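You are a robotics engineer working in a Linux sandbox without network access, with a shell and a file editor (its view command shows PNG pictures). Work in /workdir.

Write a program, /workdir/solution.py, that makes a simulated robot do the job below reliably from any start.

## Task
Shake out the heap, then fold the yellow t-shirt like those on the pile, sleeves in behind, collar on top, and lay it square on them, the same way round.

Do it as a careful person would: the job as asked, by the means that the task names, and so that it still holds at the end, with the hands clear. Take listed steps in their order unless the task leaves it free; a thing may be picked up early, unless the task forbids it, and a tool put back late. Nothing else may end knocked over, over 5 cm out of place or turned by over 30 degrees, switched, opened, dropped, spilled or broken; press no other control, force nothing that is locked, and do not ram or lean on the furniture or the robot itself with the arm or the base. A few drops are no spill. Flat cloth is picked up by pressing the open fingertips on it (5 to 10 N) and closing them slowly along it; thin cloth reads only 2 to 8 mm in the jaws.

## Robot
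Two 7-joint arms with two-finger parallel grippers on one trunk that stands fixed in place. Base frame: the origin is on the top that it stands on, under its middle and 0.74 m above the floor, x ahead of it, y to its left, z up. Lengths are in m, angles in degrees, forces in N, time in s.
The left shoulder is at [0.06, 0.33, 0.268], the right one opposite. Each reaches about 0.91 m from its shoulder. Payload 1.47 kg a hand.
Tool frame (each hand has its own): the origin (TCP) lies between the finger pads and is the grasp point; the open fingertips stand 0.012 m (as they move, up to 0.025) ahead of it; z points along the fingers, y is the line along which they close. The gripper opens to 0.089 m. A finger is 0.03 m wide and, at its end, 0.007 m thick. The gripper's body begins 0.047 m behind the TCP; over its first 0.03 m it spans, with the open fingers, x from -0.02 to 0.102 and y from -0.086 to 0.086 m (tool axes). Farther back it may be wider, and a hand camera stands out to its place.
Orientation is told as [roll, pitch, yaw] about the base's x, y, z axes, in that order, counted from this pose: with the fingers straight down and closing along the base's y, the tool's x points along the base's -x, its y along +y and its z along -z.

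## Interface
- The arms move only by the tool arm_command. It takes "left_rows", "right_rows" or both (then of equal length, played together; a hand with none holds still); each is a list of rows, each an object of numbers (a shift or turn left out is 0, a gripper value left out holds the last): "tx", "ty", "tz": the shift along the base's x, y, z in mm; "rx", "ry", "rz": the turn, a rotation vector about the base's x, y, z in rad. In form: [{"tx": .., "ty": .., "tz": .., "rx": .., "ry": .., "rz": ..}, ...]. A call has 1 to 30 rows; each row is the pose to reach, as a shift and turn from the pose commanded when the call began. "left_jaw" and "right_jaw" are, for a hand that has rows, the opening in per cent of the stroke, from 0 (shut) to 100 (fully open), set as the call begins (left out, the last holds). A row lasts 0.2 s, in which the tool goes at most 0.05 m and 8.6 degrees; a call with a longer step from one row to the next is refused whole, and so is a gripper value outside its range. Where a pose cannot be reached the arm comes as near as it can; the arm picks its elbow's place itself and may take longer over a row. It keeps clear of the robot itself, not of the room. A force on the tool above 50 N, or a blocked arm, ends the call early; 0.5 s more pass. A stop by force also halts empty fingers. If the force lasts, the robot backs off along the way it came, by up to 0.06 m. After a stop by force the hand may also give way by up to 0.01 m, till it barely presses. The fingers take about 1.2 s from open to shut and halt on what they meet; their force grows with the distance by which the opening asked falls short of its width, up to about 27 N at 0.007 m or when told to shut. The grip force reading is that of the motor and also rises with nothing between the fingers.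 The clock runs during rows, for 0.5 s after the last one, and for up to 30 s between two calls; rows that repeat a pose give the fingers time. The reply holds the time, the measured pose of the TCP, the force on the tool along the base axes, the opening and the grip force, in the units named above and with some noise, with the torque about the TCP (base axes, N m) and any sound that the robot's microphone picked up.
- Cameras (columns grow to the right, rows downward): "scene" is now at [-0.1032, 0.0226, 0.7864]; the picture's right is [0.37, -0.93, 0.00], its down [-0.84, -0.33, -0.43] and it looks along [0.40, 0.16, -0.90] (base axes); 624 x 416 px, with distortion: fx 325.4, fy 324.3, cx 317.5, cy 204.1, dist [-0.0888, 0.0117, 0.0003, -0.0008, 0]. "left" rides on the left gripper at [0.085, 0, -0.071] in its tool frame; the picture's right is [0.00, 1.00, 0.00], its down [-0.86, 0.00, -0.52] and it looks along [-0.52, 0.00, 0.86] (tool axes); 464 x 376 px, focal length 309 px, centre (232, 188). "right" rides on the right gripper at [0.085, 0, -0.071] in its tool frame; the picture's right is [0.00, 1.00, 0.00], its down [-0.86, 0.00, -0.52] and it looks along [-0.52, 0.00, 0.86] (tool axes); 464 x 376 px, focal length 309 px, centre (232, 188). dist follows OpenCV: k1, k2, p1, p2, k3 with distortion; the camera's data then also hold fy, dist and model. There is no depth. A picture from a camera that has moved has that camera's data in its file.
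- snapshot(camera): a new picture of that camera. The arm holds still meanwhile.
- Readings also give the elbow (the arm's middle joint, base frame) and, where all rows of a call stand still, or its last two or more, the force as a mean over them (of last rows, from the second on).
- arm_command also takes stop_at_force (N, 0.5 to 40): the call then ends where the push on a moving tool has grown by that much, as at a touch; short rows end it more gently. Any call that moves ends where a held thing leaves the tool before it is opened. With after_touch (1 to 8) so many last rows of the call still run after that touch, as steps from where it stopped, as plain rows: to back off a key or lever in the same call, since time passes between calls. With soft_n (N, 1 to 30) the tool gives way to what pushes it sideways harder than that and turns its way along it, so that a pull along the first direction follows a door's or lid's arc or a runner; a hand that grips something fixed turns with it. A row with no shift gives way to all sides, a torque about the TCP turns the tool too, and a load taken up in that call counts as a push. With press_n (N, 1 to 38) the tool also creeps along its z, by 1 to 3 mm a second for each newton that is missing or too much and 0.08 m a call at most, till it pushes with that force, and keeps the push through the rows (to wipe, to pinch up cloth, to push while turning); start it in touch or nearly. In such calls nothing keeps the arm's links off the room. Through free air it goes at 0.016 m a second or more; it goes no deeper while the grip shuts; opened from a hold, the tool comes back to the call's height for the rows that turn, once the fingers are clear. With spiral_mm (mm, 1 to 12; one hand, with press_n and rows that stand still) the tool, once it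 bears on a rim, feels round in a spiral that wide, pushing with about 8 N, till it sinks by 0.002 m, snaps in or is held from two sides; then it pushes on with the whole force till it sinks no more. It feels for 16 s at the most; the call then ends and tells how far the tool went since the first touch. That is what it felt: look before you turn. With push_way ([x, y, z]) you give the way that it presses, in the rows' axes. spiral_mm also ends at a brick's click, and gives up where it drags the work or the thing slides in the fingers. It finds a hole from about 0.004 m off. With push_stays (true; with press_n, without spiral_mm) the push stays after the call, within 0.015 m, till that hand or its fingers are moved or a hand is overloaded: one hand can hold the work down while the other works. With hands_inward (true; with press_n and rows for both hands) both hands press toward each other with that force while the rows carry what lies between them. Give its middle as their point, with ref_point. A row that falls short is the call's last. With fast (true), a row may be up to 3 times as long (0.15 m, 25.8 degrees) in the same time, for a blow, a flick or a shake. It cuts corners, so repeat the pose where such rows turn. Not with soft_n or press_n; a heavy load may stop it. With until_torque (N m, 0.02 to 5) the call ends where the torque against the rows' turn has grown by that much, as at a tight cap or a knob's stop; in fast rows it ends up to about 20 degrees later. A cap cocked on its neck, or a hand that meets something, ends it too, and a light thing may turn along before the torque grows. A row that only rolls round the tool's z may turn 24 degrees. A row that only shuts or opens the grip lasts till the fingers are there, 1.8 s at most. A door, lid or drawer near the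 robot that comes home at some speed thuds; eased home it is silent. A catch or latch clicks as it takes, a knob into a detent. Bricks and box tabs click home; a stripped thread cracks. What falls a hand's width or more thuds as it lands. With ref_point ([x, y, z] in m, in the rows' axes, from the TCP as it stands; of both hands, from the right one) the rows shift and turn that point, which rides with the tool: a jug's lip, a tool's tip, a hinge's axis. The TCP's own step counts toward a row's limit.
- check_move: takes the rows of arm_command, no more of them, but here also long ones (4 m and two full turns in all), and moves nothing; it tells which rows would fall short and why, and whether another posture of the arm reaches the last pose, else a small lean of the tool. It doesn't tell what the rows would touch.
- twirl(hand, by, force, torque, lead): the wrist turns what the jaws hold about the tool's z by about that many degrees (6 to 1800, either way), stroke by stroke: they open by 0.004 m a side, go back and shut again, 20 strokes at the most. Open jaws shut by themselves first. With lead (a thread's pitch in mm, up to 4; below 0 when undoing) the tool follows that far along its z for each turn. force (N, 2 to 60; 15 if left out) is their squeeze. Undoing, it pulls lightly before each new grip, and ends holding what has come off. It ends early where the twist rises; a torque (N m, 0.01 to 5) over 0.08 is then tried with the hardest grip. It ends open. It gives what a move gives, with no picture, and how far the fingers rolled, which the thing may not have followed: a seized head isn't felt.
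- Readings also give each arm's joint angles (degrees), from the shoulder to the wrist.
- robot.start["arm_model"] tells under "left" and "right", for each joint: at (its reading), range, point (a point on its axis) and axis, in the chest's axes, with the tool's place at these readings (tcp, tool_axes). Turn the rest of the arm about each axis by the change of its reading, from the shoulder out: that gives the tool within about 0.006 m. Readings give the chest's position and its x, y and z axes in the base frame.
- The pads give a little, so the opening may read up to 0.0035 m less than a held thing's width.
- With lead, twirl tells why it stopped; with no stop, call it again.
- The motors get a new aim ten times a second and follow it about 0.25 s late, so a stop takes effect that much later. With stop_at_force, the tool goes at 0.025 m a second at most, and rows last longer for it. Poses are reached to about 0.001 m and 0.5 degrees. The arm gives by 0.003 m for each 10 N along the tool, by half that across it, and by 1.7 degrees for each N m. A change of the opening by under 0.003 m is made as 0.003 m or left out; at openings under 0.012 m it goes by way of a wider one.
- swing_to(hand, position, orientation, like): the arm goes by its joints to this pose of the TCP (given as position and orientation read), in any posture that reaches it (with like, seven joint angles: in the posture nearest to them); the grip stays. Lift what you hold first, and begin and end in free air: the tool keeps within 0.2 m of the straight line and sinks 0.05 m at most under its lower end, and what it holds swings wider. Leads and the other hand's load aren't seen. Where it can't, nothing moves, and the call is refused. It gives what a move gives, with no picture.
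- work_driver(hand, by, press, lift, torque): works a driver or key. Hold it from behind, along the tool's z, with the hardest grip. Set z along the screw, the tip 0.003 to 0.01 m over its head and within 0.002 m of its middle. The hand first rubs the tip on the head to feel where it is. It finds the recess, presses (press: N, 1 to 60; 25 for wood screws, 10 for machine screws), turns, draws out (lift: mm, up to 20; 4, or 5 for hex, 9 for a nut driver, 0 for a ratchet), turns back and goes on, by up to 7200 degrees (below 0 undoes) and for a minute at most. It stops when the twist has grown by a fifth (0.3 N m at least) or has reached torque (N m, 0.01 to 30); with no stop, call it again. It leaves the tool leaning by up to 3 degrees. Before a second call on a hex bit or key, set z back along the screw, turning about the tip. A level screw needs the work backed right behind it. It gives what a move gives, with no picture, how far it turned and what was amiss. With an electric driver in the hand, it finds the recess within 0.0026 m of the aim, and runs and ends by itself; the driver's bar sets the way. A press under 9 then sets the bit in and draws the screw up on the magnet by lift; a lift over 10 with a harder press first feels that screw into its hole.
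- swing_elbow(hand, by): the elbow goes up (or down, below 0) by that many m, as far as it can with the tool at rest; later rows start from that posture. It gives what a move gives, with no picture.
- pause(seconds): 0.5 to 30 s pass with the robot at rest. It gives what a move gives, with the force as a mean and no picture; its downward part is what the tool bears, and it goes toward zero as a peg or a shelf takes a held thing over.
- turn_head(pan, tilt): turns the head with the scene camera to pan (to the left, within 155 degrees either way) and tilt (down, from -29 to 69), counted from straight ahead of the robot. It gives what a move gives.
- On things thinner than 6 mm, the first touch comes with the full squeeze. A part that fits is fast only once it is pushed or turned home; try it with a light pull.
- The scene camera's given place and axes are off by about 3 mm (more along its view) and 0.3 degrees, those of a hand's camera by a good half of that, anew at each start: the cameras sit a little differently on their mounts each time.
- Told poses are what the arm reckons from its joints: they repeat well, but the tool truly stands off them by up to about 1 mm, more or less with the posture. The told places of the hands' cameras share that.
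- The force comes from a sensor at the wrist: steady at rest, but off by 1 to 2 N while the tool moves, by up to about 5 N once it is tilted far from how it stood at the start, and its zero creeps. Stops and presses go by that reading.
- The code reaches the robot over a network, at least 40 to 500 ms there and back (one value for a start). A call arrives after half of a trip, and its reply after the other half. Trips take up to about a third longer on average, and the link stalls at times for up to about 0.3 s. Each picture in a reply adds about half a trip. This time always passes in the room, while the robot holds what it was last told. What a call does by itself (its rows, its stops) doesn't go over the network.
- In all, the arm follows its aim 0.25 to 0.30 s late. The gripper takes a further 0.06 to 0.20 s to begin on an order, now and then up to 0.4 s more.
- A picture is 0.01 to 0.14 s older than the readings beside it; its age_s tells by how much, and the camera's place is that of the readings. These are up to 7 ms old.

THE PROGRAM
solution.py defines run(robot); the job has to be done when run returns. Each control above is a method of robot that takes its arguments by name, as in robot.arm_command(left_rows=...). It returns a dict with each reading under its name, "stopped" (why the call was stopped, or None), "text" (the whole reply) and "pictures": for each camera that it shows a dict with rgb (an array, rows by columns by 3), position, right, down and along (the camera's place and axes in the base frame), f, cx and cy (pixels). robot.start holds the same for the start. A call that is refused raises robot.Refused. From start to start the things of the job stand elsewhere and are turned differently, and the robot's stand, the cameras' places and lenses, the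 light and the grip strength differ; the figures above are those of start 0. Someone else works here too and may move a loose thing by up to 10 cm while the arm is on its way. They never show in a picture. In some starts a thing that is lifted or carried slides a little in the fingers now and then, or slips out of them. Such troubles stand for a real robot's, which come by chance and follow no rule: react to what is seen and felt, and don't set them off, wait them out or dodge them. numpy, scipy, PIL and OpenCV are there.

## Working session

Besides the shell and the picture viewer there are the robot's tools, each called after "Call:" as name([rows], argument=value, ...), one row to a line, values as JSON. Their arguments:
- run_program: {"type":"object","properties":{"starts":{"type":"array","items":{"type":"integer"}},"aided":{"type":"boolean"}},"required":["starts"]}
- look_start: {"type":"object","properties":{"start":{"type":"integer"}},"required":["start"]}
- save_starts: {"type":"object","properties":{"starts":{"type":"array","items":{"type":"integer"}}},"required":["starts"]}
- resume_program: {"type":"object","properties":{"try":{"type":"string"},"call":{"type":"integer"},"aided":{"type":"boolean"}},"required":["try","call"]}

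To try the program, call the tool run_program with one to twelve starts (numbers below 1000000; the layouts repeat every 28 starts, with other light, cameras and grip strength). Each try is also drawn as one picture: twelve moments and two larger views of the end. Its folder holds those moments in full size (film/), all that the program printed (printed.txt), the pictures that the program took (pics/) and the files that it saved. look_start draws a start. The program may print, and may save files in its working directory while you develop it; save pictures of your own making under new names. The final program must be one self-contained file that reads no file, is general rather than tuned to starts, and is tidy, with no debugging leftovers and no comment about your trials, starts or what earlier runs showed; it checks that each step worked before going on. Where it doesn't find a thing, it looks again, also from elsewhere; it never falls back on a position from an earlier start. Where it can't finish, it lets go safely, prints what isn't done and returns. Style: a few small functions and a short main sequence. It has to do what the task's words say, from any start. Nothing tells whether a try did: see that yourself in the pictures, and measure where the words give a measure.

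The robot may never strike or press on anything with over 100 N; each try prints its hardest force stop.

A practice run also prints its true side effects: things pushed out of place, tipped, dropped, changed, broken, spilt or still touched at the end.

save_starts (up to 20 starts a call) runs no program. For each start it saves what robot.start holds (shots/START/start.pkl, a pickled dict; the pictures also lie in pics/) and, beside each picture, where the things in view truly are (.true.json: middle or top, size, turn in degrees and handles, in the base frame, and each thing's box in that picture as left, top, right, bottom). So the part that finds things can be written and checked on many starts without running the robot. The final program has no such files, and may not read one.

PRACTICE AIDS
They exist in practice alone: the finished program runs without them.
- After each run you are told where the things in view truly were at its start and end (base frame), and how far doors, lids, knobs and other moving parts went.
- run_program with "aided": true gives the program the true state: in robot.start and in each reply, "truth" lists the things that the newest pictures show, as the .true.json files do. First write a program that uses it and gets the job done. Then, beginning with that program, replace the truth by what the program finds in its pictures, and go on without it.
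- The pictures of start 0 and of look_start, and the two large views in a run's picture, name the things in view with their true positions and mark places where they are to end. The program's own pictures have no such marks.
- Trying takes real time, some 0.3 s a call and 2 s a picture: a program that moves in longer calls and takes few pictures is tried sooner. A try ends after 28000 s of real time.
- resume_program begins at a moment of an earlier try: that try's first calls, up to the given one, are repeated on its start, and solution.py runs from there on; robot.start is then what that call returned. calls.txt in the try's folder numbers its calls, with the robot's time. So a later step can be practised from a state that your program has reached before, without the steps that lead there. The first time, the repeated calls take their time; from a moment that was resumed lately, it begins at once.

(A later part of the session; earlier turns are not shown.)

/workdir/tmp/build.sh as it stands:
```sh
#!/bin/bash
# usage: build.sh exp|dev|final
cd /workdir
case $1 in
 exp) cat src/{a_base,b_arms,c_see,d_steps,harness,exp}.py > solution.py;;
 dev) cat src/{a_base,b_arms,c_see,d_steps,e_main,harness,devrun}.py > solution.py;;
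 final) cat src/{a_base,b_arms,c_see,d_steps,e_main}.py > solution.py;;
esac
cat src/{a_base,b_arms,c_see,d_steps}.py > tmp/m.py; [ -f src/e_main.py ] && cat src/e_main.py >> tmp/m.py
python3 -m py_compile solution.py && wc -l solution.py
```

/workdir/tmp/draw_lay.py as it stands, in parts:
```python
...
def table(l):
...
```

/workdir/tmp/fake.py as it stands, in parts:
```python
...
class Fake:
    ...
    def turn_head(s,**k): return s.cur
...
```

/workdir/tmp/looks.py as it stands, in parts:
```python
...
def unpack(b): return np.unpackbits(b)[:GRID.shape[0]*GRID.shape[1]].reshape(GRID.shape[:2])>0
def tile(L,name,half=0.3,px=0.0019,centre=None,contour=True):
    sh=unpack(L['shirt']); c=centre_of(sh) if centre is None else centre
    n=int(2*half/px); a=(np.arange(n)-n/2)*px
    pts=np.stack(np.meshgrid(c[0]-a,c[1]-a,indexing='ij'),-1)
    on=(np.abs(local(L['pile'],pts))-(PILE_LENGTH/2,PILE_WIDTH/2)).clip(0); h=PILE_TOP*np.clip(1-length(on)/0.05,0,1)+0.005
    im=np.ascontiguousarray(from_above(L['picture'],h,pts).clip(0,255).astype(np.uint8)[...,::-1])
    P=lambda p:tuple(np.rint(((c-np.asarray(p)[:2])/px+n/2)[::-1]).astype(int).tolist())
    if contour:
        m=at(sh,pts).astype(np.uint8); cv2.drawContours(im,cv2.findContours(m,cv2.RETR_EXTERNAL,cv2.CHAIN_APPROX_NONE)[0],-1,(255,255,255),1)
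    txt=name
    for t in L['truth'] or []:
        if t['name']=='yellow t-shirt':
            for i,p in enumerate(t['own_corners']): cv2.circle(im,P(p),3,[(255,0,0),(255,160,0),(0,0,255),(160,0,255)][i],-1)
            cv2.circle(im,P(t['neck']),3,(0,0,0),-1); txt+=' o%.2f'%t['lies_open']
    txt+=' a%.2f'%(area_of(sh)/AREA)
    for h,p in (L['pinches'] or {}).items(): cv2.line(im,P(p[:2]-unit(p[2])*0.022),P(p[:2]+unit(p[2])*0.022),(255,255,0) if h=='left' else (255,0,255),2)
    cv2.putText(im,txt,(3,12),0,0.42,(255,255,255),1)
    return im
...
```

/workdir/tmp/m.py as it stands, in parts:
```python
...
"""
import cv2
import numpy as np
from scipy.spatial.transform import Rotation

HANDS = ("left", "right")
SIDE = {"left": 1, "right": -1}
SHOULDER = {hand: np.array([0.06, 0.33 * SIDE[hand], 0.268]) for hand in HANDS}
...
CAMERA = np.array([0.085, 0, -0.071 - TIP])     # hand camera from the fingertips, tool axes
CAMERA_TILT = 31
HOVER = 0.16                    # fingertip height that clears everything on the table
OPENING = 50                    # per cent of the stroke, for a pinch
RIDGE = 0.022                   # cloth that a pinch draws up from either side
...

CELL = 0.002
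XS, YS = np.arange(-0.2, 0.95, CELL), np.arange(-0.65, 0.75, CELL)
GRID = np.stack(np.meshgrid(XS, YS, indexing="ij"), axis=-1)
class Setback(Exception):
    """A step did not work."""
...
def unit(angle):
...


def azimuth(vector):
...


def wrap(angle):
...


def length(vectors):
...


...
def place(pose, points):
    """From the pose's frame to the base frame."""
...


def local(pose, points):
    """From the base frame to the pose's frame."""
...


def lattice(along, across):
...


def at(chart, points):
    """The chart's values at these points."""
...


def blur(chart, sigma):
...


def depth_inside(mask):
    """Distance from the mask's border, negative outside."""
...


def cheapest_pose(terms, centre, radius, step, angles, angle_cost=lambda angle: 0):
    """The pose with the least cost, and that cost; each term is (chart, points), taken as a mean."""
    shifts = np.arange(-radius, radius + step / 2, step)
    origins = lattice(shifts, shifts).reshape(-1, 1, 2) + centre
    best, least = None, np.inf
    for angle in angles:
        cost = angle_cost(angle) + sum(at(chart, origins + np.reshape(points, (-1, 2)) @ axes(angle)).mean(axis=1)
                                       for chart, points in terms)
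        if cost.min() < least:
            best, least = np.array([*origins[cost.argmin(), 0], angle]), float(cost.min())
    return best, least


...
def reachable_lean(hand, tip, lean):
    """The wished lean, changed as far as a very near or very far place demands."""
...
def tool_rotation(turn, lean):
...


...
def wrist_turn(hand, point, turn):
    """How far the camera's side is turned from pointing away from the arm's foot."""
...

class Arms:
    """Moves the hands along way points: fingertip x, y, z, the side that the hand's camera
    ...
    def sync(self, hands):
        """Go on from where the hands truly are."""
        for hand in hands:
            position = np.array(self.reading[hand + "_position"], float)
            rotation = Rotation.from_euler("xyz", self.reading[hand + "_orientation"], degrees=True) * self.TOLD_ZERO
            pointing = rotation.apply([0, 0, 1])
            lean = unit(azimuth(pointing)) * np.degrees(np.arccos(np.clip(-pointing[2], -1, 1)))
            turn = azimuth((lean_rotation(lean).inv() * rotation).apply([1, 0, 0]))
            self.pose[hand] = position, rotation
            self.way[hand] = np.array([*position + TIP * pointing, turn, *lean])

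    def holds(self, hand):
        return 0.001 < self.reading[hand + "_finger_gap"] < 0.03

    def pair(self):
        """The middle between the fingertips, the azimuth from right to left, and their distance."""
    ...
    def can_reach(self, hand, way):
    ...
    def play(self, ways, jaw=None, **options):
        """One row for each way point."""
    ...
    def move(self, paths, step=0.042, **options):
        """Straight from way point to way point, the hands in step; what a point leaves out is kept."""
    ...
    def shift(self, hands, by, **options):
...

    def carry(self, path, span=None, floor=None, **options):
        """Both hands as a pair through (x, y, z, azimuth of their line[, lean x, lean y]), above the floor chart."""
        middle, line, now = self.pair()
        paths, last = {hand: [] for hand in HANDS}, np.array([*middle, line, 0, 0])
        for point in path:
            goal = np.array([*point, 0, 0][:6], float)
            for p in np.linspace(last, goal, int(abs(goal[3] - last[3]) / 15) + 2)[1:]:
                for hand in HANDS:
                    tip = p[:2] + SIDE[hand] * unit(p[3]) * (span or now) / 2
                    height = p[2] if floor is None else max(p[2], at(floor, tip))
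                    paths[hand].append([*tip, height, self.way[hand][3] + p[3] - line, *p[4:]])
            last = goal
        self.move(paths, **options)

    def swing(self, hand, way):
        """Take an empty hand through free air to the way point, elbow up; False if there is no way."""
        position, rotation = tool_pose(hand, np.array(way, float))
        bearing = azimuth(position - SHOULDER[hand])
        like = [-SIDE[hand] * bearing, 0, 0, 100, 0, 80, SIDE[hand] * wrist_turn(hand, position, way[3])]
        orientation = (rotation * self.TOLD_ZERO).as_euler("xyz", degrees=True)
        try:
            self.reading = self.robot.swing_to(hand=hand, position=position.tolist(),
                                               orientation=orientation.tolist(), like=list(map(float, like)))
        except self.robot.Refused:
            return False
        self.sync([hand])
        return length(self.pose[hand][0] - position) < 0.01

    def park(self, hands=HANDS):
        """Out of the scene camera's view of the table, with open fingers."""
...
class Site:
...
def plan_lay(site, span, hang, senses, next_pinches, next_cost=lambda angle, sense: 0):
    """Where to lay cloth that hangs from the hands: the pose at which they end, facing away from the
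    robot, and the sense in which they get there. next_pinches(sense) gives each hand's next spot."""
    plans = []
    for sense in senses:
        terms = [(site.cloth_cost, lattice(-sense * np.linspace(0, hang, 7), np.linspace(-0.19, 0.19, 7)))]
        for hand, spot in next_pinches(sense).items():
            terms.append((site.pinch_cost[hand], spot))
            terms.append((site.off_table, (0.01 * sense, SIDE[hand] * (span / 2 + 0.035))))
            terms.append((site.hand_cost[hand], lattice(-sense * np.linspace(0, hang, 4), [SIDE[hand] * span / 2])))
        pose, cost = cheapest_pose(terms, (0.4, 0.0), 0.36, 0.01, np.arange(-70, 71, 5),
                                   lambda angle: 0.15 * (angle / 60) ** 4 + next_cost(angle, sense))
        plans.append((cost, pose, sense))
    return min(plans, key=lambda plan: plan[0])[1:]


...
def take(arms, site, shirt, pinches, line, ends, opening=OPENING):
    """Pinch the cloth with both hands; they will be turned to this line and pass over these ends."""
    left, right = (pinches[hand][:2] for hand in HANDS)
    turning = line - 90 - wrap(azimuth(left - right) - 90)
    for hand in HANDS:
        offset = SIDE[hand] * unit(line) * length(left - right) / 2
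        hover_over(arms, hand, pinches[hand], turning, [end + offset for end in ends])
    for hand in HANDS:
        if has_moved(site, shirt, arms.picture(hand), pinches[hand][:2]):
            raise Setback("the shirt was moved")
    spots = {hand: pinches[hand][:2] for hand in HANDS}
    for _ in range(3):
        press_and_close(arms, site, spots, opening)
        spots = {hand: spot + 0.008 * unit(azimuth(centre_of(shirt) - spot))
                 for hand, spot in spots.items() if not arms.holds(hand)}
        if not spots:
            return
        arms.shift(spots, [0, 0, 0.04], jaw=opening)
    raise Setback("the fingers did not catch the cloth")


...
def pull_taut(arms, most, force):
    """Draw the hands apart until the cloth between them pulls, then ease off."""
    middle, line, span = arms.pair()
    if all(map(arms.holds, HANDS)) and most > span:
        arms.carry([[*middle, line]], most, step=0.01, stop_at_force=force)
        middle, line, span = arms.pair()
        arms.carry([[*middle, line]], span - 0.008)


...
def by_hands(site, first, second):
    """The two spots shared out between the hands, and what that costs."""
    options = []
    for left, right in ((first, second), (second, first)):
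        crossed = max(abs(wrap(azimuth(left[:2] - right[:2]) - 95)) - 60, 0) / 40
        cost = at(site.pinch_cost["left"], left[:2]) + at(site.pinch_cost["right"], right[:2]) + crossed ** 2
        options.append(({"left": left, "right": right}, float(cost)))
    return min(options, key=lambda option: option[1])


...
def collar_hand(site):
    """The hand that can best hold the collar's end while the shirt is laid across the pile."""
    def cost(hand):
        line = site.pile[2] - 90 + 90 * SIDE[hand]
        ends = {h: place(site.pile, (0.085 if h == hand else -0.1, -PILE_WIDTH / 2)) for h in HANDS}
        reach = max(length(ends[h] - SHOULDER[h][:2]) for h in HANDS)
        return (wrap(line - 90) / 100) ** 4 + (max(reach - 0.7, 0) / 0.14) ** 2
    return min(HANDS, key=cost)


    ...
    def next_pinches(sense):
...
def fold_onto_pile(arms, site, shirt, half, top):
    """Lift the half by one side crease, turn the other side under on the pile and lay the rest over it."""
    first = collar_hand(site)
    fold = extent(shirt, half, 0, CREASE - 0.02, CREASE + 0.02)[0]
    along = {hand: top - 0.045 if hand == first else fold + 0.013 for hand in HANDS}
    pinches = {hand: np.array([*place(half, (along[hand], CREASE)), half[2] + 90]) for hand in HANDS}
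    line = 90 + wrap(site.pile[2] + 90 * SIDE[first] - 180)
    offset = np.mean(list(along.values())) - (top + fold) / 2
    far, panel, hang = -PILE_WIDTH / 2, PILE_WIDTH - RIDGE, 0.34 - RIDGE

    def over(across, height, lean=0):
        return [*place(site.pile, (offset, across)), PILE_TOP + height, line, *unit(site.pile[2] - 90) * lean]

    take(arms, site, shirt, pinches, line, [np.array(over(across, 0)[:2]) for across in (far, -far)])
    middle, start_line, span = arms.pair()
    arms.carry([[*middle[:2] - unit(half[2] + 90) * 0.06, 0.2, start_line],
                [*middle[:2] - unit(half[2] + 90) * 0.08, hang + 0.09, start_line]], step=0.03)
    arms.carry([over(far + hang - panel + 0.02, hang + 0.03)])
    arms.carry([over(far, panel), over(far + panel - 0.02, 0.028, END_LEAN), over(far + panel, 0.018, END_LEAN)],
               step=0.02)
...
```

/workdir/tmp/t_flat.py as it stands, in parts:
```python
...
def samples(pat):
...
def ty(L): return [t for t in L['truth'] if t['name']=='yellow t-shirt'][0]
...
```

```bash
cd /workdir; python3 - <<'E'
s=open('src/a_base.py').read()
s=s.replace('''import cv2
import numpy as np
''','''from collections import namedtuple
from itertools import combinations, product

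import cv2
import numpy as np
''')
old=s[s.index('OPENING = 50'):s.index('CELL = 0.002')]
s=s.replace(old,'''HOLDS = 16                      # the most that the job may take
STAGE = np.array([0.33, 0.0])   # where the shirt is shaken
HIGH = 0.5                      # fingertip height at which the shirt hangs clear of the pile

LENGTH, WIDTH, AREA = 0.44, 0.32, 0.148         # the shirt, spread flat
PILE_LENGTH, PILE_WIDTH, PILE_TOP = 0.229, 0.189, 0.05
SEAM_TO_FOLD = 0.16             # from the bottom of the collar's seam to the fold across
CREASE = 0.091                  # from the shirt's middle to a side crease

''')
s=s.replace('''def cheapest_pose(''','''def lack(value, wanted, scale):
    """A cost that grows as the value falls short of the wanted one."""
    return (np.maximum(wanted - value, 0) / scale) ** 2


def cheapest_pose(''')
open('src/a_base.py','w').write(s)

s=open('src/b_arms.py').read()
old=s[s.index('    def carry('):s.index('    def swing(')]
s=s.replace(old,'''    def carry(self, path, span=None, **options):
        """Both hands as a pair through (x, y, z, azimuth of their line)."""
        middle, line, now = self.pair()
        paths, last = {hand: [] for hand in HANDS}, np.array([*middle, line])
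        for goal in np.array(path, float):
            for point in np.linspace(last, goal, int(abs(goal[3] - last[3]) / 15) + 2)[1:]:
                for hand in HANDS:
                    tip = point[:2] + SIDE[hand] * unit(point[3]) * (span or now) / 2
                    paths[hand].append([*tip, point[2], self.way[hand][3] + point[3] - line, 0, 0])
            last = goal
        self.move(paths, **options)

''')
s=s.replace('''        for hand in hands:
            rest =''','''        for hand in [*hands, hands[0]]:
            rest =''')
open('src/b_arms.py','w').write(s)
E
cat > src/c_see.py <<'E'

# ---------------------------------------------------------------- seeing

def mirrored(*half):
    """A line that is symmetric about its frame's first axis, from one half of its corners."""
    return np.array([*half, *[(along, -across) for along, across in reversed(half) if across]])


PILE_OUTLINE = [mirrored((-0.106, 0), (-0.106, 0.08), (-0.09, 0.087), (0.088, 0.09), (0.111, 0.05), (0.102, 0.02))]
HEM_OUTLINE = [mirrored((0.1, -0.155), (0, -0.155))]
FLAT_OUTLINE = [mirrored((0.17, 0.132), (0.22, 0.052), (0.207, 0)), mirrored((0, -0.154), (-0.21, -0.154))]
HALF_OUTLINE = [mirrored((0.04, -0.16), (0, -0.16)), mirrored((0.232, 0.053), (0.219, 0))]

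Shirt = namedtuple("Shirt", "mask view picture")


def from_above(picture, heights):
    """The picture's colours on a surface of these heights, as a chart; black where it doesn't show it."""
    rays = np.dstack([GRID, np.broadcast_to(heights, GRID.shape[:2])]) - picture["position"]
    ahead = np.maximum(rays @ picture["along"], 1e-3)
    x, y = rays @ picture["right"] / ahead, rays @ picture["down"] / ahead
    k1, k2, p1, p2, k3 = picture.get("dist", np.zeros(5))
    r = np.minimum(x * x + y * y, 3)
    radial = 1 + k1 * r + k2 * r ** 2 + k3 * r ** 3
    column = picture["cx"] + picture["f"] * (x * radial + 2 * p1 * x * y + p2 * (r + 2 * x * x))
    row = picture["cy"] + picture.get("fy", picture["f"]) * (y * radial + p1 * (r + 2 * y * y) + 2 * p2 * x * y)
    return cv2.remap(picture["rgb"].astype(np.float32), column.astype(np.float32), row.astype(np.float32),
                     cv2.INTER_LINEAR)


def tidy(mask):
    disc = cv2.getStructuringElement(cv2.MORPH_ELLIPSE, (7, 7))
    return cv2.morphologyEx(cv2.morphologyEx(mask.astype(np.uint8), cv2.MORPH_OPEN, disc), cv2.MORPH_CLOSE, disc) > 0


def contour_of(mask):
    """The outer border of the mask's largest piece, as cells."""
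    contours = cv2.findContours(mask.astype(np.uint8), cv2.RETR_EXTERNAL, cv2.CHAIN_APPROX_NONE)[0]
    return max(contours, key=cv2.contourArea) if contours else np.zeros((1, 1, 2), np.int32)


def filled(contour):
    return cv2.fillPoly(np.zeros(GRID.shape[:2], np.uint8), [contour], 1) > 0


def centre_of(mask):
    return GRID[mask].mean(axis=0)


def area_of(mask):
    return mask.sum() * CELL ** 2


def extent(mask, pose, axis, middle, half_width):
    """From where to where the mask reaches along one axis of the pose, within a band of the other."""
    points = local(pose, GRID[mask])
    band = points[np.abs(points[:, 1 - axis] - middle) < half_width, axis]
    return np.array([band.min(), band.max()] if len(band) else [0.0, 0.0])


def is_green(view):
    red, green, blue = np.moveaxis(view, -1, 0)
    return tidy((green > 1.12 * red) & (green > 1.05 * blue) & (green > 30))


def is_red(view):
    red, green, blue = np.moveaxis(view, -1, 0)
    return tidy((green < 0.6 * red) & (green - blue < 0.3 * (red - blue)) & (blue < 0.65 * red) & (red > 60))


def is_yellow(view, region):
    """The shirt's colour, told from the slightly redder board by the hue of most cloth in the region."""
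    red, green, blue = (blur(channel, 0.0015) + 1 for channel in np.moveaxis(view, -1, 0))
    hue = (green - blue) / np.maximum(red - blue, 1)
    rough = region & (blue < 0.62 * red) & (hue > 0.55) & (hue < 1.05) & (red > 30)
    return tidy(rough & (hue > np.percentile(hue[rough], 65) - 0.05)) if rough.any() else rough


def is_shown(view):
    """Neither outside the picture nor behind the black fingers."""
    return cv2.erode((view.max(axis=-1) > 45).astype(np.uint8), np.ones((5, 5))) > 0


def fit_outline(mask, lines, radius, known=True):
    """The pose at which the mask's border best follows the lines (drawn clockwise), and the share that does."""
    inner, outer = [], []
    for line in lines:
        for start, end in zip(line, line[1:]):
            inward = unit(azimuth(end - start) - 90)
            for point in np.linspace(start, end, int(length(end - start) / 0.015) + 3)[1:-1]:
                inner += [point + inward * gap for gap in (0.004, 0.012, 0.025)]
                outer += [point - inward * gap for gap in (0.004, 0.012, 0.025)]
    chart = blur(np.where(known, mask - 0.5, 0), 0.003)
    terms = [(-chart, inner), (chart, outer)]
    pose, _ = cheapest_pose(terms, centre_of(mask), radius, 0.008, np.arange(0, 360, 5))
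    pose, cost = cheapest_pose(terms, pose[:2], 0.008, 0.001, pose[2] + np.arange(-4, 4.1, 0.5))
    return pose, -cost


def find_seam(view, mask, pose, along):
    """The bottom of the dark seam round the front of the neck, near this point of the pose, and how clear it is."""
    brightness = np.log(view.sum(axis=-1) + 10)
    dark = np.clip((blur(brightness, 0.005) - blur(brightness, 0.0012)) / 0.03, -1, 1) * (depth_inside(mask) > 0.005)
    turns = np.radians(np.linspace(-70, 70, 29))
    seam, cost = min((cheapest_pose([(-dark, np.c_[depth * (1 - np.cos(turns)), width * np.sin(turns)])],
                                    place(pose, (along, 0)), 0.03, 0.0015, pose[2] + np.arange(-12, 13, 4))
                      for depth, width in ((0.063, 0.057), (0.052, 0.06), (0.07, 0.05))), key=lambda fit: fit[1])
    return local(pose, seam[:2]), -cost


def close_picture(arms, spot, height):
    """A hand camera's picture from straight above the spot, or None if no hand gets there."""
    for hand in sorted(HANDS, key=lambda hand: abs(length(spot - SHOULDER[hand][:2]) - 0.45)):
        for turn in azimuth(spot - SHOULDER[hand][:2]) + np.array([0, -40, 40]):
            lean = unit(turn) * CAMERA_TILT
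            tip = np.array([*spot - unit(turn) * 0.07 * height, height]) - tool_rotation(turn, lean).apply(CAMERA)
            if length(reachable_lean(hand, tip, lean) - lean) < 8 and arms.swing(hand, [*tip, turn, *lean]):
                if arms.reading[hand + "_finger_gap"] < 0.085:
                    arms.stay([hand], 1, jaw=100)
                picture = arms.picture(hand)
                arms.park([hand])
                return picture
    return None


class Site:
    """The table and the pile, and what it costs to lay cloth, hold a hand or pinch at each place."""

    def __init__(self, arms):
        self.arms = arms
        arms.park()
        for pan, tilt in ((10, 64), (35, 55), (-25, 55)):
            arms.robot.turn_head(pan=pan, tilt=tilt)
            scene = arms.picture("scene")
            border = cv2.convexHull(contour_of(is_green(from_above(scene, 0))))
            self.table = filled(border)
            self.pile = self.pile_in(scene)
            if self.pile is not None:
                self.lengthwise = max(np.diff(cv2.boxPoints(cv2.minAreaRect(border)), axis=0), key=length)[::-1]
                self.measure_pile()
                return
        raise Setback("the pile was not found")

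    def pile_in(self, picture):
        """The pose of the pile's top shirt, pointing to its collar, if the picture shows it."""
        view = from_above(picture, PILE_TOP - 0.005)
        red = filled(contour_of(is_red(view) & self.table))
        if area_of(red) < 0.03:
            return None
        pose, match = fit_outline(red, PILE_OUTLINE, 0.024)
        turned = np.array([*place(pose, (0.005, 0)), pose[2] + 180])
        return max(pose, turned, key=lambda pose: find_seam(view, red, pose, 0.045)[1]) if match > 0.7 else None

    def measure_pile(self):
        """Fix the pile's pose from a close picture."""
        picture = close_picture(self.arms, self.pile[:2], 0.42)
        exact = self.pile_in(picture) if picture else None
        if exact is not None:
            self.pile = exact
        self.draw_charts()

    def draw_charts(self):
        on_pile = (np.abs(local(self.pile, GRID)) < (PILE_LENGTH / 2, PILE_WIDTH / 2)).all(axis=-1)
        self.from_pile, self.from_edge = -depth_inside(on_pile), depth_inside(self.table)
        self.drape = PILE_TOP * np.clip(1 - self.from_pile / 0.05, 0, 1)
        self.floor = 0.01 + (PILE_TOP + 0.01) * np.clip(1 - (self.from_pile - 0.035) / 0.03, 0, 1)
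        from_post = length(GRID - (0.01, 0))
        from_foot = {hand: length(GRID - SHOULDER[hand][:2]) for hand in HANDS}
        on_robot = (from_post < 0.075) | (np.minimum(*from_foot.values()) < 0.085)
        self.cloth_cost = blur(2.0 * ~self.table + 1.0 * (self.from_pile < 0.02) + 8.0 * on_robot, 0.01)
        ground = np.minimum(lack(self.from_pile, 0.1, 0.04), 4) + np.minimum(lack(self.from_edge, 0.05, 0.028), 6)
        self.hand_cost, self.pinch_cost = {}, {}
        for hand, other in zip(HANDS, reversed(HANDS)):
            far = lack(-from_foot[hand], -0.55, 0.3)
            self.hand_cost[hand] = (lack(from_foot[hand], 0.25, 0.07) + lack(from_foot[other], 0.23, 0.05)
                                    + lack(from_post, 0.16, 0.05) + lack(GRID[..., 0], 0.08, 0.05) + far)
            self.pinch_cost[hand] = (lack(from_foot[hand], 0.27, 0.06) + lack(from_foot[other], 0.28, 0.06)
                                     + lack(from_post, 0.18, 0.05) + 2 * far + ground)

    def look(self):
        """The shirt as it lies now. Also follows the pile, should it have been moved."""
        self.arms.park()
        picture = self.arms.picture("scene")
        pile = self.pile_in(picture)
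        if pile is not None and length(pile[:2] - self.pile[:2]) > 0.025:
            self.pile = pile
            self.measure_pile()
        view, near_table = from_above(picture, self.drape + 0.005), self.from_edge > -0.02
        self.bare = depth_inside(is_green(from_above(picture, 0))) > 0.006
        mask = filled(contour_of(is_yellow(view, near_table)))
        if area_of(mask) < 0.005:
            raise Setback("the shirt is not to be seen on the table")
        close = close_picture(self.arms, centre_of(mask), 0.45 if area_of(mask) < 0.06 else 0.54)
        if close:
            picture, view = close, from_above(close, self.drape + 0.005)
            mask = filled(contour_of(np.where(is_shown(view), is_yellow(view, near_table), mask)))
        return Shirt(mask, view, picture)

    def check_unmoved(self):
        """No cloth may lie where the last look showed the bare table."""
        view = from_above(self.arms.picture("scene"), 0)
        if area_of((is_yellow(view, self.table) | is_red(view)) & self.bare) > 0.001:
            raise Setback("something was moved")
E
cat > src/d_steps.py <<'E'

# ---------------------------------------------------------------- holding and laying

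def plan_lay(site, span, hang, senses, next_pinches, angle_cost=lambda angle: 0):
    """Where to lay cloth that hangs from the hands: the pose at which they end, facing away from the
    robot, and the sense in which they get there. next_pinches(sense) gives each hand's next spot."""
    plans = []
    for sense in senses:
        terms = [(site.cloth_cost, lattice(-sense * np.linspace(0, hang, 7), np.linspace(-0.18, 0.18, 9)))]
        for hand, spot in next_pinches(sense).items():
            across = SIDE[hand] * span / 2
            terms += [(site.pinch_cost[hand], spot), (0.1 * site.cloth_cost, (0, across * 1.2)),
                      (2 * site.hand_cost[hand], lattice(-sense * np.linspace(-0.03, hang, 6), [across]))]
        pose, cost = cheapest_pose(terms, (0.4, 0.0), 0.36, 0.01, np.arange(-70, 71, 5),
                                   lambda angle: 0.15 * (angle / 60) ** 4 + angle_cost(angle))
        plans.append((cost, pose, sense))
    return min(plans, key=lambda plan: plan[0])[1:]


def hover_over(arms, pinches, line, ends):
    """Bring the hands above their pinches, turned so that the wrists can follow the pair to this line
    and over these ends, and so that the cameras are out of the way."""
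    left, right = (pinches[hand][:2] for hand in HANDS)
    turning = line - 90 - wrap(azimuth(left - right) - 90)

    def strain(hand, turn):
        start = wrist_turn(hand, pinches[hand], turn)
        bearings = [azimuth(end + SIDE[hand] * unit(line) * length(left - right) / 2 - SHOULDER[hand][:2])
                    for end in ends]
        most = max(abs(start), *(abs(start + turning + wrap(turn - start - bearing)) for bearing in bearings))
        camera = pinches[hand][:2] + 0.1 * unit(turn)
        crowded = min(length(camera - (left + right) / 2) + 0.05, length(camera)) < 0.1
        return most + 60 * crowded + 1000 * (most > 168)

    choices = product(*(pinches[hand][2] + np.array([90, -90]) for hand in HANDS))
    for turns in sorted(choices, key=lambda turns: sum(map(strain, HANDS, turns))):
        if sum(map(strain, HANDS, turns)) < 1000 and all(
                arms.swing(hand, [*pinches[hand][:2], HOVER, turn, 0, 0])
                and arms.can_reach(hand, [*pinches[hand][:2], 0.005, turn, 0, 0]) for hand, turn in zip(HANDS, turns)):
            return
        arms.park()
    raise Setback("the hands cannot get to the cloth")


def pinch(arms, site, shirt, spots, opening, least=0.001):
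    """Press the open fingertips on the cloth and close them along it, again if they catch too little."""
    for tries_left in (2, 1, 0):
        heights = {hand: at(site.floor, spot) + 0.008 for hand, spot in spots.items()}
        heights = {hand: max(height, arms.top(shirt)) for hand, height in heights.items()} if False else heights
        arms.move({hand: [*spot, heights[hand]] for hand, spot in spots.items()}, jaw=opening)
        arms.stay(spots, 7 if max(heights.values()) < 0.025 else 24, press_n=8)
        arms.stay(spots, 4, jaw=0, press_n=8)
        spots = {hand: spot + 0.008 * unit(azimuth(centre_of(shirt.mask) - spot)) for hand, spot in spots.items()
                 if not arms.holds(hand) or (tries_left and arms.reading[hand + "_finger_gap"] < least)}
        if not spots:
            return
        arms.stay(spots, 1, jaw=opening)
        arms.shift(spots, [0, 0, 0.04])
    raise Setback("the fingers did not catch the cloth")


def take(arms, site, shirt, pinches, line, ends, opening, least=0.001):
    hover_over(arms, pinches, line, ends)
    site.check_unmoved()
    pinch(arms, site, shirt, {hand: pinches[hand][:2] for hand in HANDS}, opening, least)


def check_held(arms):
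    if not all(map(arms.holds, HANDS)):
        raise Setback("the cloth slipped out of the fingers")


def pull_taut(arms, most, force):
    """Draw the hands apart until the cloth between them pulls, then ease off."""
    check_held(arms)
    middle, line, span = arms.pair()
    if most > span:
        arms.carry([[*middle, line]], most, step=0.01, stop_at_force=force)
        middle, line, span = arms.pair()
        arms.carry([[*middle, line]], span - 0.008)


def shake(arms):
    swing = np.array([*unit(arms.pair()[1] - 90) * 0.03, 0, 0, 0, 0])
    strokes = (1, 1, -1, -1, 1, 1, -1, -1, 0, 0, 0)
    arms.play({hand: [arms.way[hand] + stroke * swing for stroke in strokes] for hand in HANDS}, fast=True)
    check_held(arms)


def let_go(arms, way):
    """Open a little and stroke on, which lays the pinched ridges flat, then rise."""
    arms.stay(HANDS, 1, jaw=25)
    arms.shift(HANDS, [*way * 0.035, 0], step=0.015)
    arms.shift(HANDS, [0, 0, 0.04], step=0.02)
    arms.move({hand: [*arms.way[hand][:2], HOVER] for hand in HANDS}, jaw=100)


def lay(arms, site, pose, sense, hang):
    """Let the lower edge touch down and draw the hands down and away from it, toward the pose."""
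    way, line, span = sense * unit(pose[2]), pose[2] + 90, arms.pair()[2]
    along = -sense * np.linspace(hang, 0, int(hang / 0.03) + 1)
    swept = place(pose, lattice(along, np.linspace(-span / 2, span / 2, 15)))
    ground, floor = at(site.drape, swept).max(axis=1), at(site.floor, swept).max(axis=1)
    used = np.r_[0, np.cumsum(np.hypot(np.diff(along), np.diff(ground)))]
    path = [[*place(pose, (step, 0)), max(height + hang - length_used + 0.02 * (step != 0), lowest), line]
            for step, height, length_used, lowest in zip(along, ground, used, floor) if length_used < hang + 0.015]
    arms.carry([[*path[0][:2], max(arms.pair()[0][2], path[0][2]), line], *path], step=0.045)
    check_held(arms)
    let_go(arms, way)


def put_down(arms, site):
    """Let go of whatever is held: cloth that hangs is first lowered onto a free part of the table."""
    arms.sync(HANDS)
    carrier = next((hand for hand in HANDS if arms.holds(hand) and arms.way[hand][2] > 0.04), None)
    for hand in HANDS:
        if hand != carrier:
            arms.stay([hand], 1, jaw=60)
            arms.move({hand: [*arms.way[hand][:2], max(arms.way[hand][2] + 0.03, HOVER)]}, jaw=100)
            arms.park([hand])
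    if carrier:
        around = lattice([-0.11, 0, 0.11], [-0.11, 0, 0.11])
        terms = [(sum(site.pinch_cost.values()), around)]
        spot = cheapest_pose(terms, STAGE, 0.2, 0.02, [0])[0][:2]
        turn = azimuth(spot - SHOULDER[carrier][:2])
        turn = arms.way[carrier][3] + wrap(turn - arms.way[carrier][3])
        arms.move({carrier: [[*arms.way[carrier][:2], HIGH], [*spot, HIGH], [*spot, 0.07]]})
        arms.stay([carrier], 1, jaw=100)
        arms.shift([carrier], [0, 0, 0.12])


# ---------------------------------------------------------------- shaking out

def tips_of(mask):
    """The corners of the mask's outline and how pointed each is: 0 on a straight edge, 1 at a right angle."""
    border = GRID[tuple(contour_of(mask)[:, 0, ::-1].T)]
    sharpness = (0.52 - at(blur(mask, 0.018), border)) / 0.24
    tips = []
    for index in np.argsort(-sharpness):
        if sharpness[index] > 0.35 and all(length(border[index] - tip) > 0.05 for tip, _ in tips):
            tips.append((border[index], sharpness[index]))
    return tips


def by_hands(site, first, second):
    """The two spots shared out between the hands, and what that costs."""
    options = []
    for left, right in ((first, second), (second, first)):
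        crossed = lack(-abs(wrap(azimuth(left[:2] - right[:2]) - 95)), -60, 40)
        cost = at(site.pinch_cost["left"], left[:2]) + at(site.pinch_cost["right"], right[:2]) + crossed
        options.append(({"left": left, "right": right}, float(cost)))
    return min(options, key=lambda option: option[1])


def choose_corners(site, shirt, held):
    """A spot at a corner for each hand, and whether these are the hem's: else the likeliest pair of true
    corners, well away from where the shirt was last held."""
    hem, match = fit_outline(shirt.mask, HEM_OUTLINE, 0.28, site.table)
    hem_ends = place(hem, [(0, -WIDTH / 2), (0, WIDTH / 2)])
    options = []
    for (first, sharp), (second, also_sharp) in combinations(tips_of(shirt.mask), 2):
        tips, span = np.array([first, second]), length(first - second)
        spots, cost = by_hands(site, *(centre_of(shirt.mask & (length(GRID - tip) < 0.028)) for tip in tips))
        is_hem = match > 0.62 and length(tips[:, None] - hem_ends).min(axis=0).max() < 0.045
        askew = np.sin(np.radians(azimuth(first - second) - azimuth(site.lengthwise))) ** 2
        if held is None:
            merit = 10 * span + 0.3 * (sharp + also_sharp) - askew - 0.02 * cost
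        else:
            freshness = length(tips[:, None] - held).min(axis=1).mean()
            merit = 3 * is_hem + 4 * freshness - 8 * abs(span - WIDTH) + 0.3 * (sharp + also_sharp) - lack(-cost, -2, 1.5)
        if span > 0.15:
            options.append((merit, spots, is_hem))
    if not options:
        raise Setback("the shirt shows no two corners")
    return max(options, key=lambda option: option[0])[1:]


def closing_way(site, spot, line):
    """The pinch at this spot: the fingers close along the line unless one would land on the pile."""
    terms = [(lack(site.from_pile, 0.04, 0.02), lattice([-0.025, 0.025], [-0.012, 0.012]))]
    return cheapest_pose(terms, spot, 0, 1, line + np.arange(-90, 90, 15),
                         lambda angle: 0.3 * np.sin(np.radians(angle - line)) ** 2)[0]


def shake_out(arms, site, shirt, held, sense):
    """Lift the shirt by two corners, shake it and lay it down; gives where the hands let go."""
    spots, is_hem = choose_corners(site, shirt, held)
    line = azimuth(spots["left"] - spots["right"])
    take(arms, site, shirt, {hand: closing_way(site, spots[hand], line) for hand in HANDS}, 90, [STAGE], 35)
    middle, line, _ = arms.pair()
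    toward = centre_of(shirt.mask) - middle[:2]
    arms.carry([[*middle[:2] + 0.6 * toward, 0.1 + length(toward), line], [*STAGE, HIGH, np.clip(line, 70, 110)]])
    pull_taut(arms, 0.6, 2.0)
    shake(arms)
    span = arms.pair()[2]
    if is_hem and span < 0.35:
        hang, senses = 0.4, [sense]
        next_at, across = 0.165 - 0.02 * sense * np.sign(toward @ unit(line - 90)), 0.125
    else:
        hang, senses = 0.26 if span > 0.35 else 0.4, [1, -1]
        next_at, across = hang - 0.02, 0.15
    pose, sense = plan_lay(site, span, hang, senses,
                           lambda sense: {hand: (-sense * next_at, SIDE[hand] * across) for hand in HANDS})
    lay(arms, site, pose, sense, hang)
    return np.array([arms.way[hand][:2] for hand in HANDS])


# ---------------------------------------------------------------- folding

def find_flat(site, shirt):
    """The pose of the place for the fold across, pointing to the collar, if the shirt lies spread out face up."""
    if area_of(shirt.mask) < 0.62 * AREA:
        return None
    fits = [(*fit_outline(shirt.mask, [line * (scale, 1) for line in FLAT_OUTLINE], 0.064, site.table), scale)
            for scale in (0.85, 0.92, 0.99)]
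    pose, match, scale = max(fits, key=lambda fit: fit[1])
    seam, clearness = find_seam(shirt.view, shirt.mask, pose, 0.22 * scale - 0.065)
    if match < 0.45 or clearness < 0.65:
        return None
    return np.array([*place(pose, (seam[0] - SEAM_TO_FOLD, 0)), pose[2]])


def collar_hand(site):
    """The hand that can best hold the collar's end while the shirt is laid across the pile."""
    def cost(hand):
        line = site.pile[2] - 90 + 90 * SIDE[hand]
        ends = {h: place(site.pile, (0.085 if h == hand else -0.1, -near_side(site) * CREASE)) for h in HANDS}
        reach = max(length(ends[h] - SHOULDER[h][:2]) for h in HANDS)
        return (wrap(line - 90) / 100) ** 4 + lack(-reach, -0.7, 0.14)
    return min(HANDS, key=cost)


def near_side(site):
    """The sign of the pile's long side that is nearer to where the hands work."""
    return np.sign(local(site.pile, (0.25, -0.1))[1])


def middle_pinches(site, shirt, flat):
    """A pinch on the fold across near each side edge."""
    pinches = []
    for side, edge in zip((-1, 1), extent(shirt.mask, flat, 1, -0.03, 0.015)):
        spots = place(flat, [(0, side * across) for across in np.linspace(0.1, min(side * edge - 0.019, 0.143), 20)])
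        pinches.append(np.array([*spots[max((at(site.from_edge, spots) > 0.028).sum() - 1, 0)], flat[2]]))
    return by_hands(site, *pinches)


def fold_in_half(arms, site, shirt, flat):
    """Lift the shirt by its middle and lay it down with the collar's half on top."""
    pinches, _ = middle_pinches(site, shirt, flat)
    left, right = (pinches[hand][:2] for hand in HANDS)
    sense = -np.sign(unit(azimuth(left - right) - 90) @ unit(flat[2]))
    hang, first = 0.215, collar_hand(site)
    crease = -sense * (near_side(site) * CREASE - local(flat, (left + right) / 2)[1])
    pose, _ = plan_lay(site, length(left - right), hang, [sense],
                       lambda sense: {hand: (sense * (-0.155 if hand == first else 0.018), crease) for hand in HANDS},
                       lambda angle: (wrap(angle + 90 * sense + 90 * SIDE[first] - 90) / 85) ** 6)
    take(arms, site, shirt, pinches, pose[2] + 90, [pose[:2], place(pose, (-sense * hang, 0))], 50)
    middle, line, _ = arms.pair()
    arms.carry([[*middle[:2], hang + 0.1, line]], step=0.03)
    pull_taut(arms, WIDTH, 1.5)
    lay(arms, site, pose, sense, hang)


def find_half(site, shirt):
    """The pose of the fold below the collar, pointing to it, if the shirt lies in half with the collar on top."""
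    if not 0.38 < area_of(shirt.mask) / AREA < 0.64:
        return None
    pose, match = fit_outline(shirt.mask, HALF_OUTLINE, 0.16, site.table)
    seam, clearness = find_seam(shirt.view, shirt.mask, pose, SEAM_TO_FOLD)
    half = np.array([*place(pose, (0, seam[1] / 2)), pose[2]])
    fold, top = extent(shirt.mask, half, 0, 0, CREASE)
    return half if match > 0.5 and clearness > 0.65 and abs(top - fold - PILE_LENGTH) < 0.028 else None


def fold_onto_pile(arms, site, shirt, half):
    """Lift the half by one side crease, turn the other side under on the pile and lay the rest over it."""
    site.measure_pile()
    first, side = collar_hand(site), near_side(site)
    fold = extent(shirt.mask, half, 0, side * CREASE, 0.02)[0]
    top = extent(shirt.mask, half, 0, 0, CREASE)[1]
    along = {hand: fold + (0.185 if hand == first else 0.012) for hand in HANDS}
    pinches = {hand: np.array([*place(half, (along[hand], side * CREASE)), half[2] + 90]) for hand in HANDS}
    line = 90 + wrap(site.pile[2] + 90 * SIDE[first] - 180)
    offset = np.mean(list(along.values())) - top / 2 + 0.013

    def over(across, height):
        return [*place(site.pile, (offset, side * across)), PILE_TOP + height, line]

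    path = [over(0.055, 0.35), over(-0.105, 0.186), over(0.05, 0.028), over(0.07, 0.018)]
    take(arms, site, shirt, pinches, line, [np.array(point[:2]) for point in path], 50, least=0.0045)
    middle, start_line, _ = arms.pair()
    inward = -side * unit(half[2] + 90)
    arms.carry([[*middle[:2] + inward * 0.06, 0.2, start_line], [*middle[:2] + inward * 0.08, 0.41, start_line]],
               step=0.03)
    arms.carry(path[:1])
    check_held(arms)
    arms.carry(path[1:], step=0.02)
    let_go(arms, side * unit(site.pile[2] + 90))


def lies_on_pile(site, shirt):
    return (site.from_pile[shirt.mask] < 0.04).mean() > 0.75


def is_neat(site, shirt):
    """Whether the shirt's edges follow those of the pile and its collar shows in the middle."""
    view = from_above(shirt.picture, PILE_TOP + 0.028)
    mask = filled(contour_of(is_yellow(view, site.from_pile < 0.15)))
    ends = [extent(mask, site.pile, 0, across, 0.02) / (PILE_LENGTH / 2) for across in (-0.045, 0.045)]
    sides = [extent(mask, site.pile, 1, along, 0.02) / (PILE_WIDTH / 2) for along in (-0.07, 0, 0.06)]
    error = max(np.abs(np.subtract(ends, (-1, 1))).max() * PILE_LENGTH, np.abs(np.subtract(sides, (-1, 1))).max() * PILE_WIDTH) / 2
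    seam, clearness = find_seam(view, mask, site.pile, PILE_LENGTH / 2 - 0.07)
    return error < 0.027 and site.from_pile[mask].max() < 0.035 and clearness > 0.55 and abs(seam[1]) < 0.025


def take_off_pile(arms, site, shirt):
    raise Setback("not neat")
E
cat > src/e_main.py <<'E'


# ---------------------------------------------------------------- the job

def run(robot):
    arms = Arms(robot)
    site = Site(arms)
    held, setbacks = None, 0
    for _ in range(HOLDS):
        try:
            shirt = site.look()
            if lies_on_pile(site, shirt):
                print("neat" if is_neat(site, shirt) else "not neat")
                return
            half, flat = find_half(site, shirt), find_flat(site, shirt)
            if half is not None and setbacks < 2:
                fold_onto_pile(arms, site, shirt, half)
            elif flat is not None and setbacks < 2 and middle_pinches(site, shirt, flat)[1] < 5:
                fold_in_half(arms, site, shirt, flat)
            else:
                held = shake_out(arms, site, shirt, held, 1)
            setbacks = 0
        except Setback as problem:
            print(problem)
            setbacks += 1
            put_down(arms, site)
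    print("Not done")
E
sed -i '/if False else heights/d' src/d_steps.py
cat > src/harness.py <<'E'

# ================================================================ practice harness
import os, time, pickle, traceback
LOG = open("log.txt", "w"); T0 = time.time(); START = int(os.getcwd().split("start")[-1]) if "start" in os.getcwd() else 0
class Spy:
    def __init__(s, r): s.r = r; s.start = r.start; s.Refused = r.Refused; s.t = 0; s.truth = r.start.get("truth"); s.n = 0; s.all = {}
    def __getattr__(s, name):
        def call(**k):
            s.n += 1
            try: rep = getattr(s.r, name)(**k)
            except s.r.Refused as e:
                log("REFUSED", name, rnd(k) if name == "swing_to" else "", e); raise
            s.t = rep.get("time_s", s.t)
            if name == "snapshot" and rep.get("truth"):
                for t in rep["truth"]: s.all[t["name"]] = t
                s.truth = list(s.all.values())
            extra = [l for l in rep["text"].splitlines() if not l.startswith(("time_s", "left_", "right_", "chest", "head", "left joints", "right joints", "truth", "every row", "taken")) and "changed by as much" not in l]
            if extra and name != "snapshot": log("  TEXT", name, str(extra)[:400])
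            return rep
        return call
SPY = None
def log(*a): print("[%d %.0f r%.0f]" % (SPY.n, SPY.t, time.time() - T0), *a, file=LOG, flush=True)
def rnd(v):
    if isinstance(v, dict): return {k: rnd(x) for k, x in v.items()}
    if isinstance(v, (list, tuple)): return [rnd(x) for x in v]
    if isinstance(v, (np.ndarray, float, np.floating)): return np.round(np.asarray(v, float), 3).tolist() if np.size(v) < 30 else "..."
    return v
def state(arms, tag):
    L = arms.reading
    log(tag, *["%s %s gap=%.4f F=%s q=%s |" % (h[0], np.round(arms.way[h], 3).tolist(), L[h + "_finger_gap"], L[h + "_wrist_force"], np.round(L[h + "_joint angles"]).astype(int).tolist()) for h in HANDS])
def truth(name="yellow t-shirt"):
    for t in SPY.truth or []:
        if t["name"] == name: return t
def traced(name, before=False, after=False):
    f = globals()[name]
    def g(*a, **k):
        if before: state(a[0], "before " + name)
        r = f(*a, **k)
        if after: state(a[0], "after " + name)
        if not before and not after: log(name, "->", rnd(r))
        return r
    globals()[name] = g
for n in ("plan_lay", "find_flat", "find_half", "fit_outline", "find_seam", "middle_pinches", "choose_corners", "is_neat"): traced(n)
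for n in ("pinch", "pull_taut"): traced(n, after=True)
for n in ("let_go", "put_down"): traced(n, before=True)
_stay = Arms.stay
def stay(arms, hands, rows, **k):
    _stay(arms, hands, rows, **k)
    if k.get("jaw") == 0: log("closed", {h: (arms.reading[h + "_finger_gap"], round(arms.way[h][2], 3)) for h in hands})
Arms.stay = stay
_init = Setback.__init__
def init(self, *a): _init(self, *a); log("SETBACK", a, [f.name + ":%d" % f.lineno for f in traceback.extract_stack()[-7:-1]])
Setback.__init__ = init
LOOKS = []
_look = Site.look
def look(site, *a, **k):
    shirt = _look(site, *a, **k); t = truth()
    log("LOOK", len(LOOKS), "area %.2f" % (area_of(shirt.mask) / AREA), "pile", rnd(site.pile), {k: t[k] for k in ("top_z", "lies_open")} if t else "",
        [(u["name"].split()[-2][:4], u["centre"][:2], round(u["yaw"] + 90)) for u in SPY.truth or [] if u["name"] != "yellow t-shirt" and "yaw" in u])
    LOOKS.append(dict(shirt=np.packbits(shirt.mask), picture=dict(shirt.picture), truth=SPY.truth, pile=site.pile, table=np.packbits(site.table), call=SPY.n, pinches=None, lengthwise=site.lengthwise))
    pickle.dump(LOOKS, open("looks.pkl", "wb"))
    return shirt
Site.look = look
_take = take
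def take(arms, site, shirt, pinches, *a, **k):
    log("TAKE", rnd(pinches), rnd(a[0])); LOOKS[-1]["pinches"] = pinches; LOOKS[-1]["pile2"] = site.pile; pickle.dump(LOOKS, open("looks.pkl", "wb"))
    return _take(arms, site, shirt, pinches, *a, **k)
E
cat > src/devrun.py <<'E'

HOLDS = 7
_run = run
def run(robot):
    global SPY
    SPY = Spy(robot)
    try: _run(SPY)
    except Exception as e:
        log(traceback.format_exc()); print("aborted", repr(e))
E
bash tmp/build.sh dev
cat > tmp/t_see.py <<'E'
import sys; sys.path.insert(0,'/workdir/tmp')
from t_flat import *
import m
def site_from(L):
    s=Site.__new__(Site); s.table=unpack(L['table']); s.pile=L['pile']; s.draw_charts()
    s.lengthwise=max(np.diff(cv2.boxPoints(cv2.minAreaRect(contour_of(s.table))),axis=0),key=length)[::-1]; return s
def reshirt(L,s):
    view=from_above(L['picture'],s.drape+0.005)
    return Shirt(filled(contour_of(np.where(is_shown(view),is_yellow(view,s.from_edge>-0.02),unpack(L['shirt'])))),view,L['picture'])
TR=[]
for nm in('fit_outline','find_seam'):
    def w(f):
        def g(*a,**k): r=f(*a,**k); TR.append(round(r[1],2)); return r
        return g
    setattr(m,nm,w(getattr(m,nm)))
if __name__=='__main__':
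  ims=[]
  for n,L in samples(sys.argv[1]):
    i=int(n.split(':')[1])
    if len(sys.argv)>2 and str(i) not in sys.argv[2]: continue
    s=site_from(L); sh=reshirt(L,s); t0=time.time(); L['shirt']=np.packbits(sh.mask); TR.clear()
    if lies_on_pile(s,sh): kind='packet %s'%is_neat(s,sh); L['pinches']=None
    elif (h:=find_half(s,sh)) is not None: kind='half'; L['pinches']={'left':np.array([*place(h,(0.012,CREASE)),h[2]+90]),'right':np.array([*place(h,(0.185,CREASE)),h[2]+90])}
    elif (f:=find_flat(s,sh)) is not None: L['pinches'],c=middle_pinches(s,sh,f); kind='flat %.1f'%c
    else:
        held=None if i==0 else np.array(ty(L)['own_corners'])[2:,:2] if i==1 else np.array(ty(L)['own_corners'])[:2,:2]
        sp,hem=choose_corners(s,sh,held); l=azimuth(sp['left']-sp['right']); L['pinches']={h:closing_way(s,sp[h],l) for h in HANDS}; kind='hem' if hem else 'any'
    print(n,kind,TR,'axis %.0f'%(azimuth(s.lengthwise)%180),'%.1fs'%(time.time()-t0))
    ims.append(tile(L,n[9:]+' '+kind,half=0.15 if i==0 else 0.28,px=0.0024*(0.15/0.28 if i==0 else 1))[:232,:232])
  ims+=[ims[0]*0]*(-len(ims)%8)
  cv2.imwrite('/workdir/tmp/a.png',np.vstack([np.hstack(ims[i:i+8]) for i in range(0,len(ims),8)]))
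E
python3 - <<'E'
s=open('/workdir/tmp/looks.py').read()
s=s.replace("def tile(","""def from_above_pts(picture,heights,points):
    rays = np.dstack([points, np.broadcast_to(heights, points.shape[:2])]) - picture["position"]
    ahead = np.maximum(rays @ picture["along"], 1e-3)
    x, y = rays @ picture["right"] / ahead, rays @ picture["down"] / ahead
    k1, k2, p1, p2, k3 = picture.get("dist", np.zeros(5)); r = np.minimum(x * x + y * y, 3); radial = 1 + k1 * r + k2 * r ** 2 + k3 * r ** 3
    column = picture["cx"] + picture["f"] * (x * radial + 2 * p1 * x * y + p2 * (r + 2 * x * x))
    row = picture["cy"] + picture.get("fy", picture["f"]) * (y * radial + p1 * (r + 2 * y * y) + 2 * p2 * x * y)
    return cv2.remap(picture["rgb"].astype(np.float32), column.astype(np.float32), row.astype(np.float32), cv2.INTER_LINEAR)
def tile(""").replace("from_above(L['picture'],h,pts)","from_above_pts(L['picture'],h,pts)")
open('/workdir/tmp/looks.py','w').write(s)
E
python3 tmp/t_see.py '013*'
```

```text
892 solution.py
013_start0:0 any [0.43] axis 45 2.2s
013_start0:1 hem [0.62, 0.6, 0.53, 0.54, 0.53, -0.0, 0.78] axis 45 4.1s
013_start1:0 any [0.44] axis 45 2.7s
013_start1:1 hem [0.67, 0.47, 0.85] axis 45 2.8s
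013_start1:2 hem [0.77, 0.67, 0.59, 0.49, 0.85] axis 45 3.5s
013_start1:3 half [0.67, 0.85] axis 45 0.7s
013_start1:4 packet False [0.44] axis 45 0.1s
013_start13:0 any [0.43] axis 45 2.2s
013_start13:1 any [0.62, 0.6, 0.5, 0.5, 0.5, -0.0, 0.75] axis 45 3.6s
013_start17:0 any [0.43] axis 45 2.1s
013_start17:1 any [0.63, 0.23, 0.67] axis 45 2.8s
013_start18:0 any [0.44] axis 45 2.0s
013_start18:1 hem [0.54, 0.54, 0.53, -0.0, 0.85] axis 45 2.9s
013_start18:2 flat 0.0 [0.55, 0.59, 0.65, 0.9] axis 45 0.8s
013_start18:3 half [0.87, 0.84] axis 45 0.7s
013_start18:4 packet False [0.87] axis 45 0.1s
013_start19:0 any [0.43] axis 45 2.0s
013_start19:1 any [0.62, 0.39, 0.66] axis 45 3.3s
013_start19:2 any [0.49, 0.6, 0.53, 0.4, 0.58] axis 45 3.4s
013_start2:0 any [0.44] axis 45 1.9s
013_start2:1 hem [0.49, 0.49, 0.49, -0.0, 0.77] axis 45 2.7s
013_start2:2 flat 2.8 [0.52, 0.58, 0.69, 0.81] axis 45 0.7s
013_start20:0 any [0.44] axis 90 2.3s
013_start20:1 hem [0.51, 0.48, 0.45, -0.0, 0.83] axis 90 2.9s
013_start20:2 flat 0.0 [0.6, 0.67, 0.8, 0.88] axis 90 0.7s
013_start20:3 half [0.88, 0.94] axis 90 0.6s
013_start20:4 packet False [0.89] axis 90 0.1s
013_start24:0 any [0.44] axis 45 2.0s
013_start24:1 hem [0.63, 0.38, 0.75] axis 45 2.8s
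013_start26:0 any [0.44] axis 45 2.2s
013_start26:1 packet False [0.42] axis 45 0.1s
013_start26:2 hem [0.57, 0.73, 0.66, 0.6, 0.86] axis 45 3.5s
013_start26:3 half [0.73, 0.95] axis 45 0.6s
013_start3:0 any [0.46] axis 90 2.1s
013_start3:1 hem [0.45, 0.5, 0.51, -0.0, 0.85] axis 90 3.1s
013_start3:2 flat 0.0 [0.59, 0.77, 0.63, 0.95] axis 90 0.8s
013_start3:3 half [0.88, 0.98] axis 90 0.7s
013_start3:4 packet False [0.96] axis 90 0.1s
013_start8:0 any [0.46] axis 135 2.4s
013_start8:1 hem [0.53, 0.53, 0.52, -0.0, 0.86] axis 135 3.2s
013_start8:2 flat 0.0 [0.61, 0.85, 0.65, 0.96] axis 135 0.8s
013_start8:3 half [0.83, 0.74] axis 135 0.7s
```

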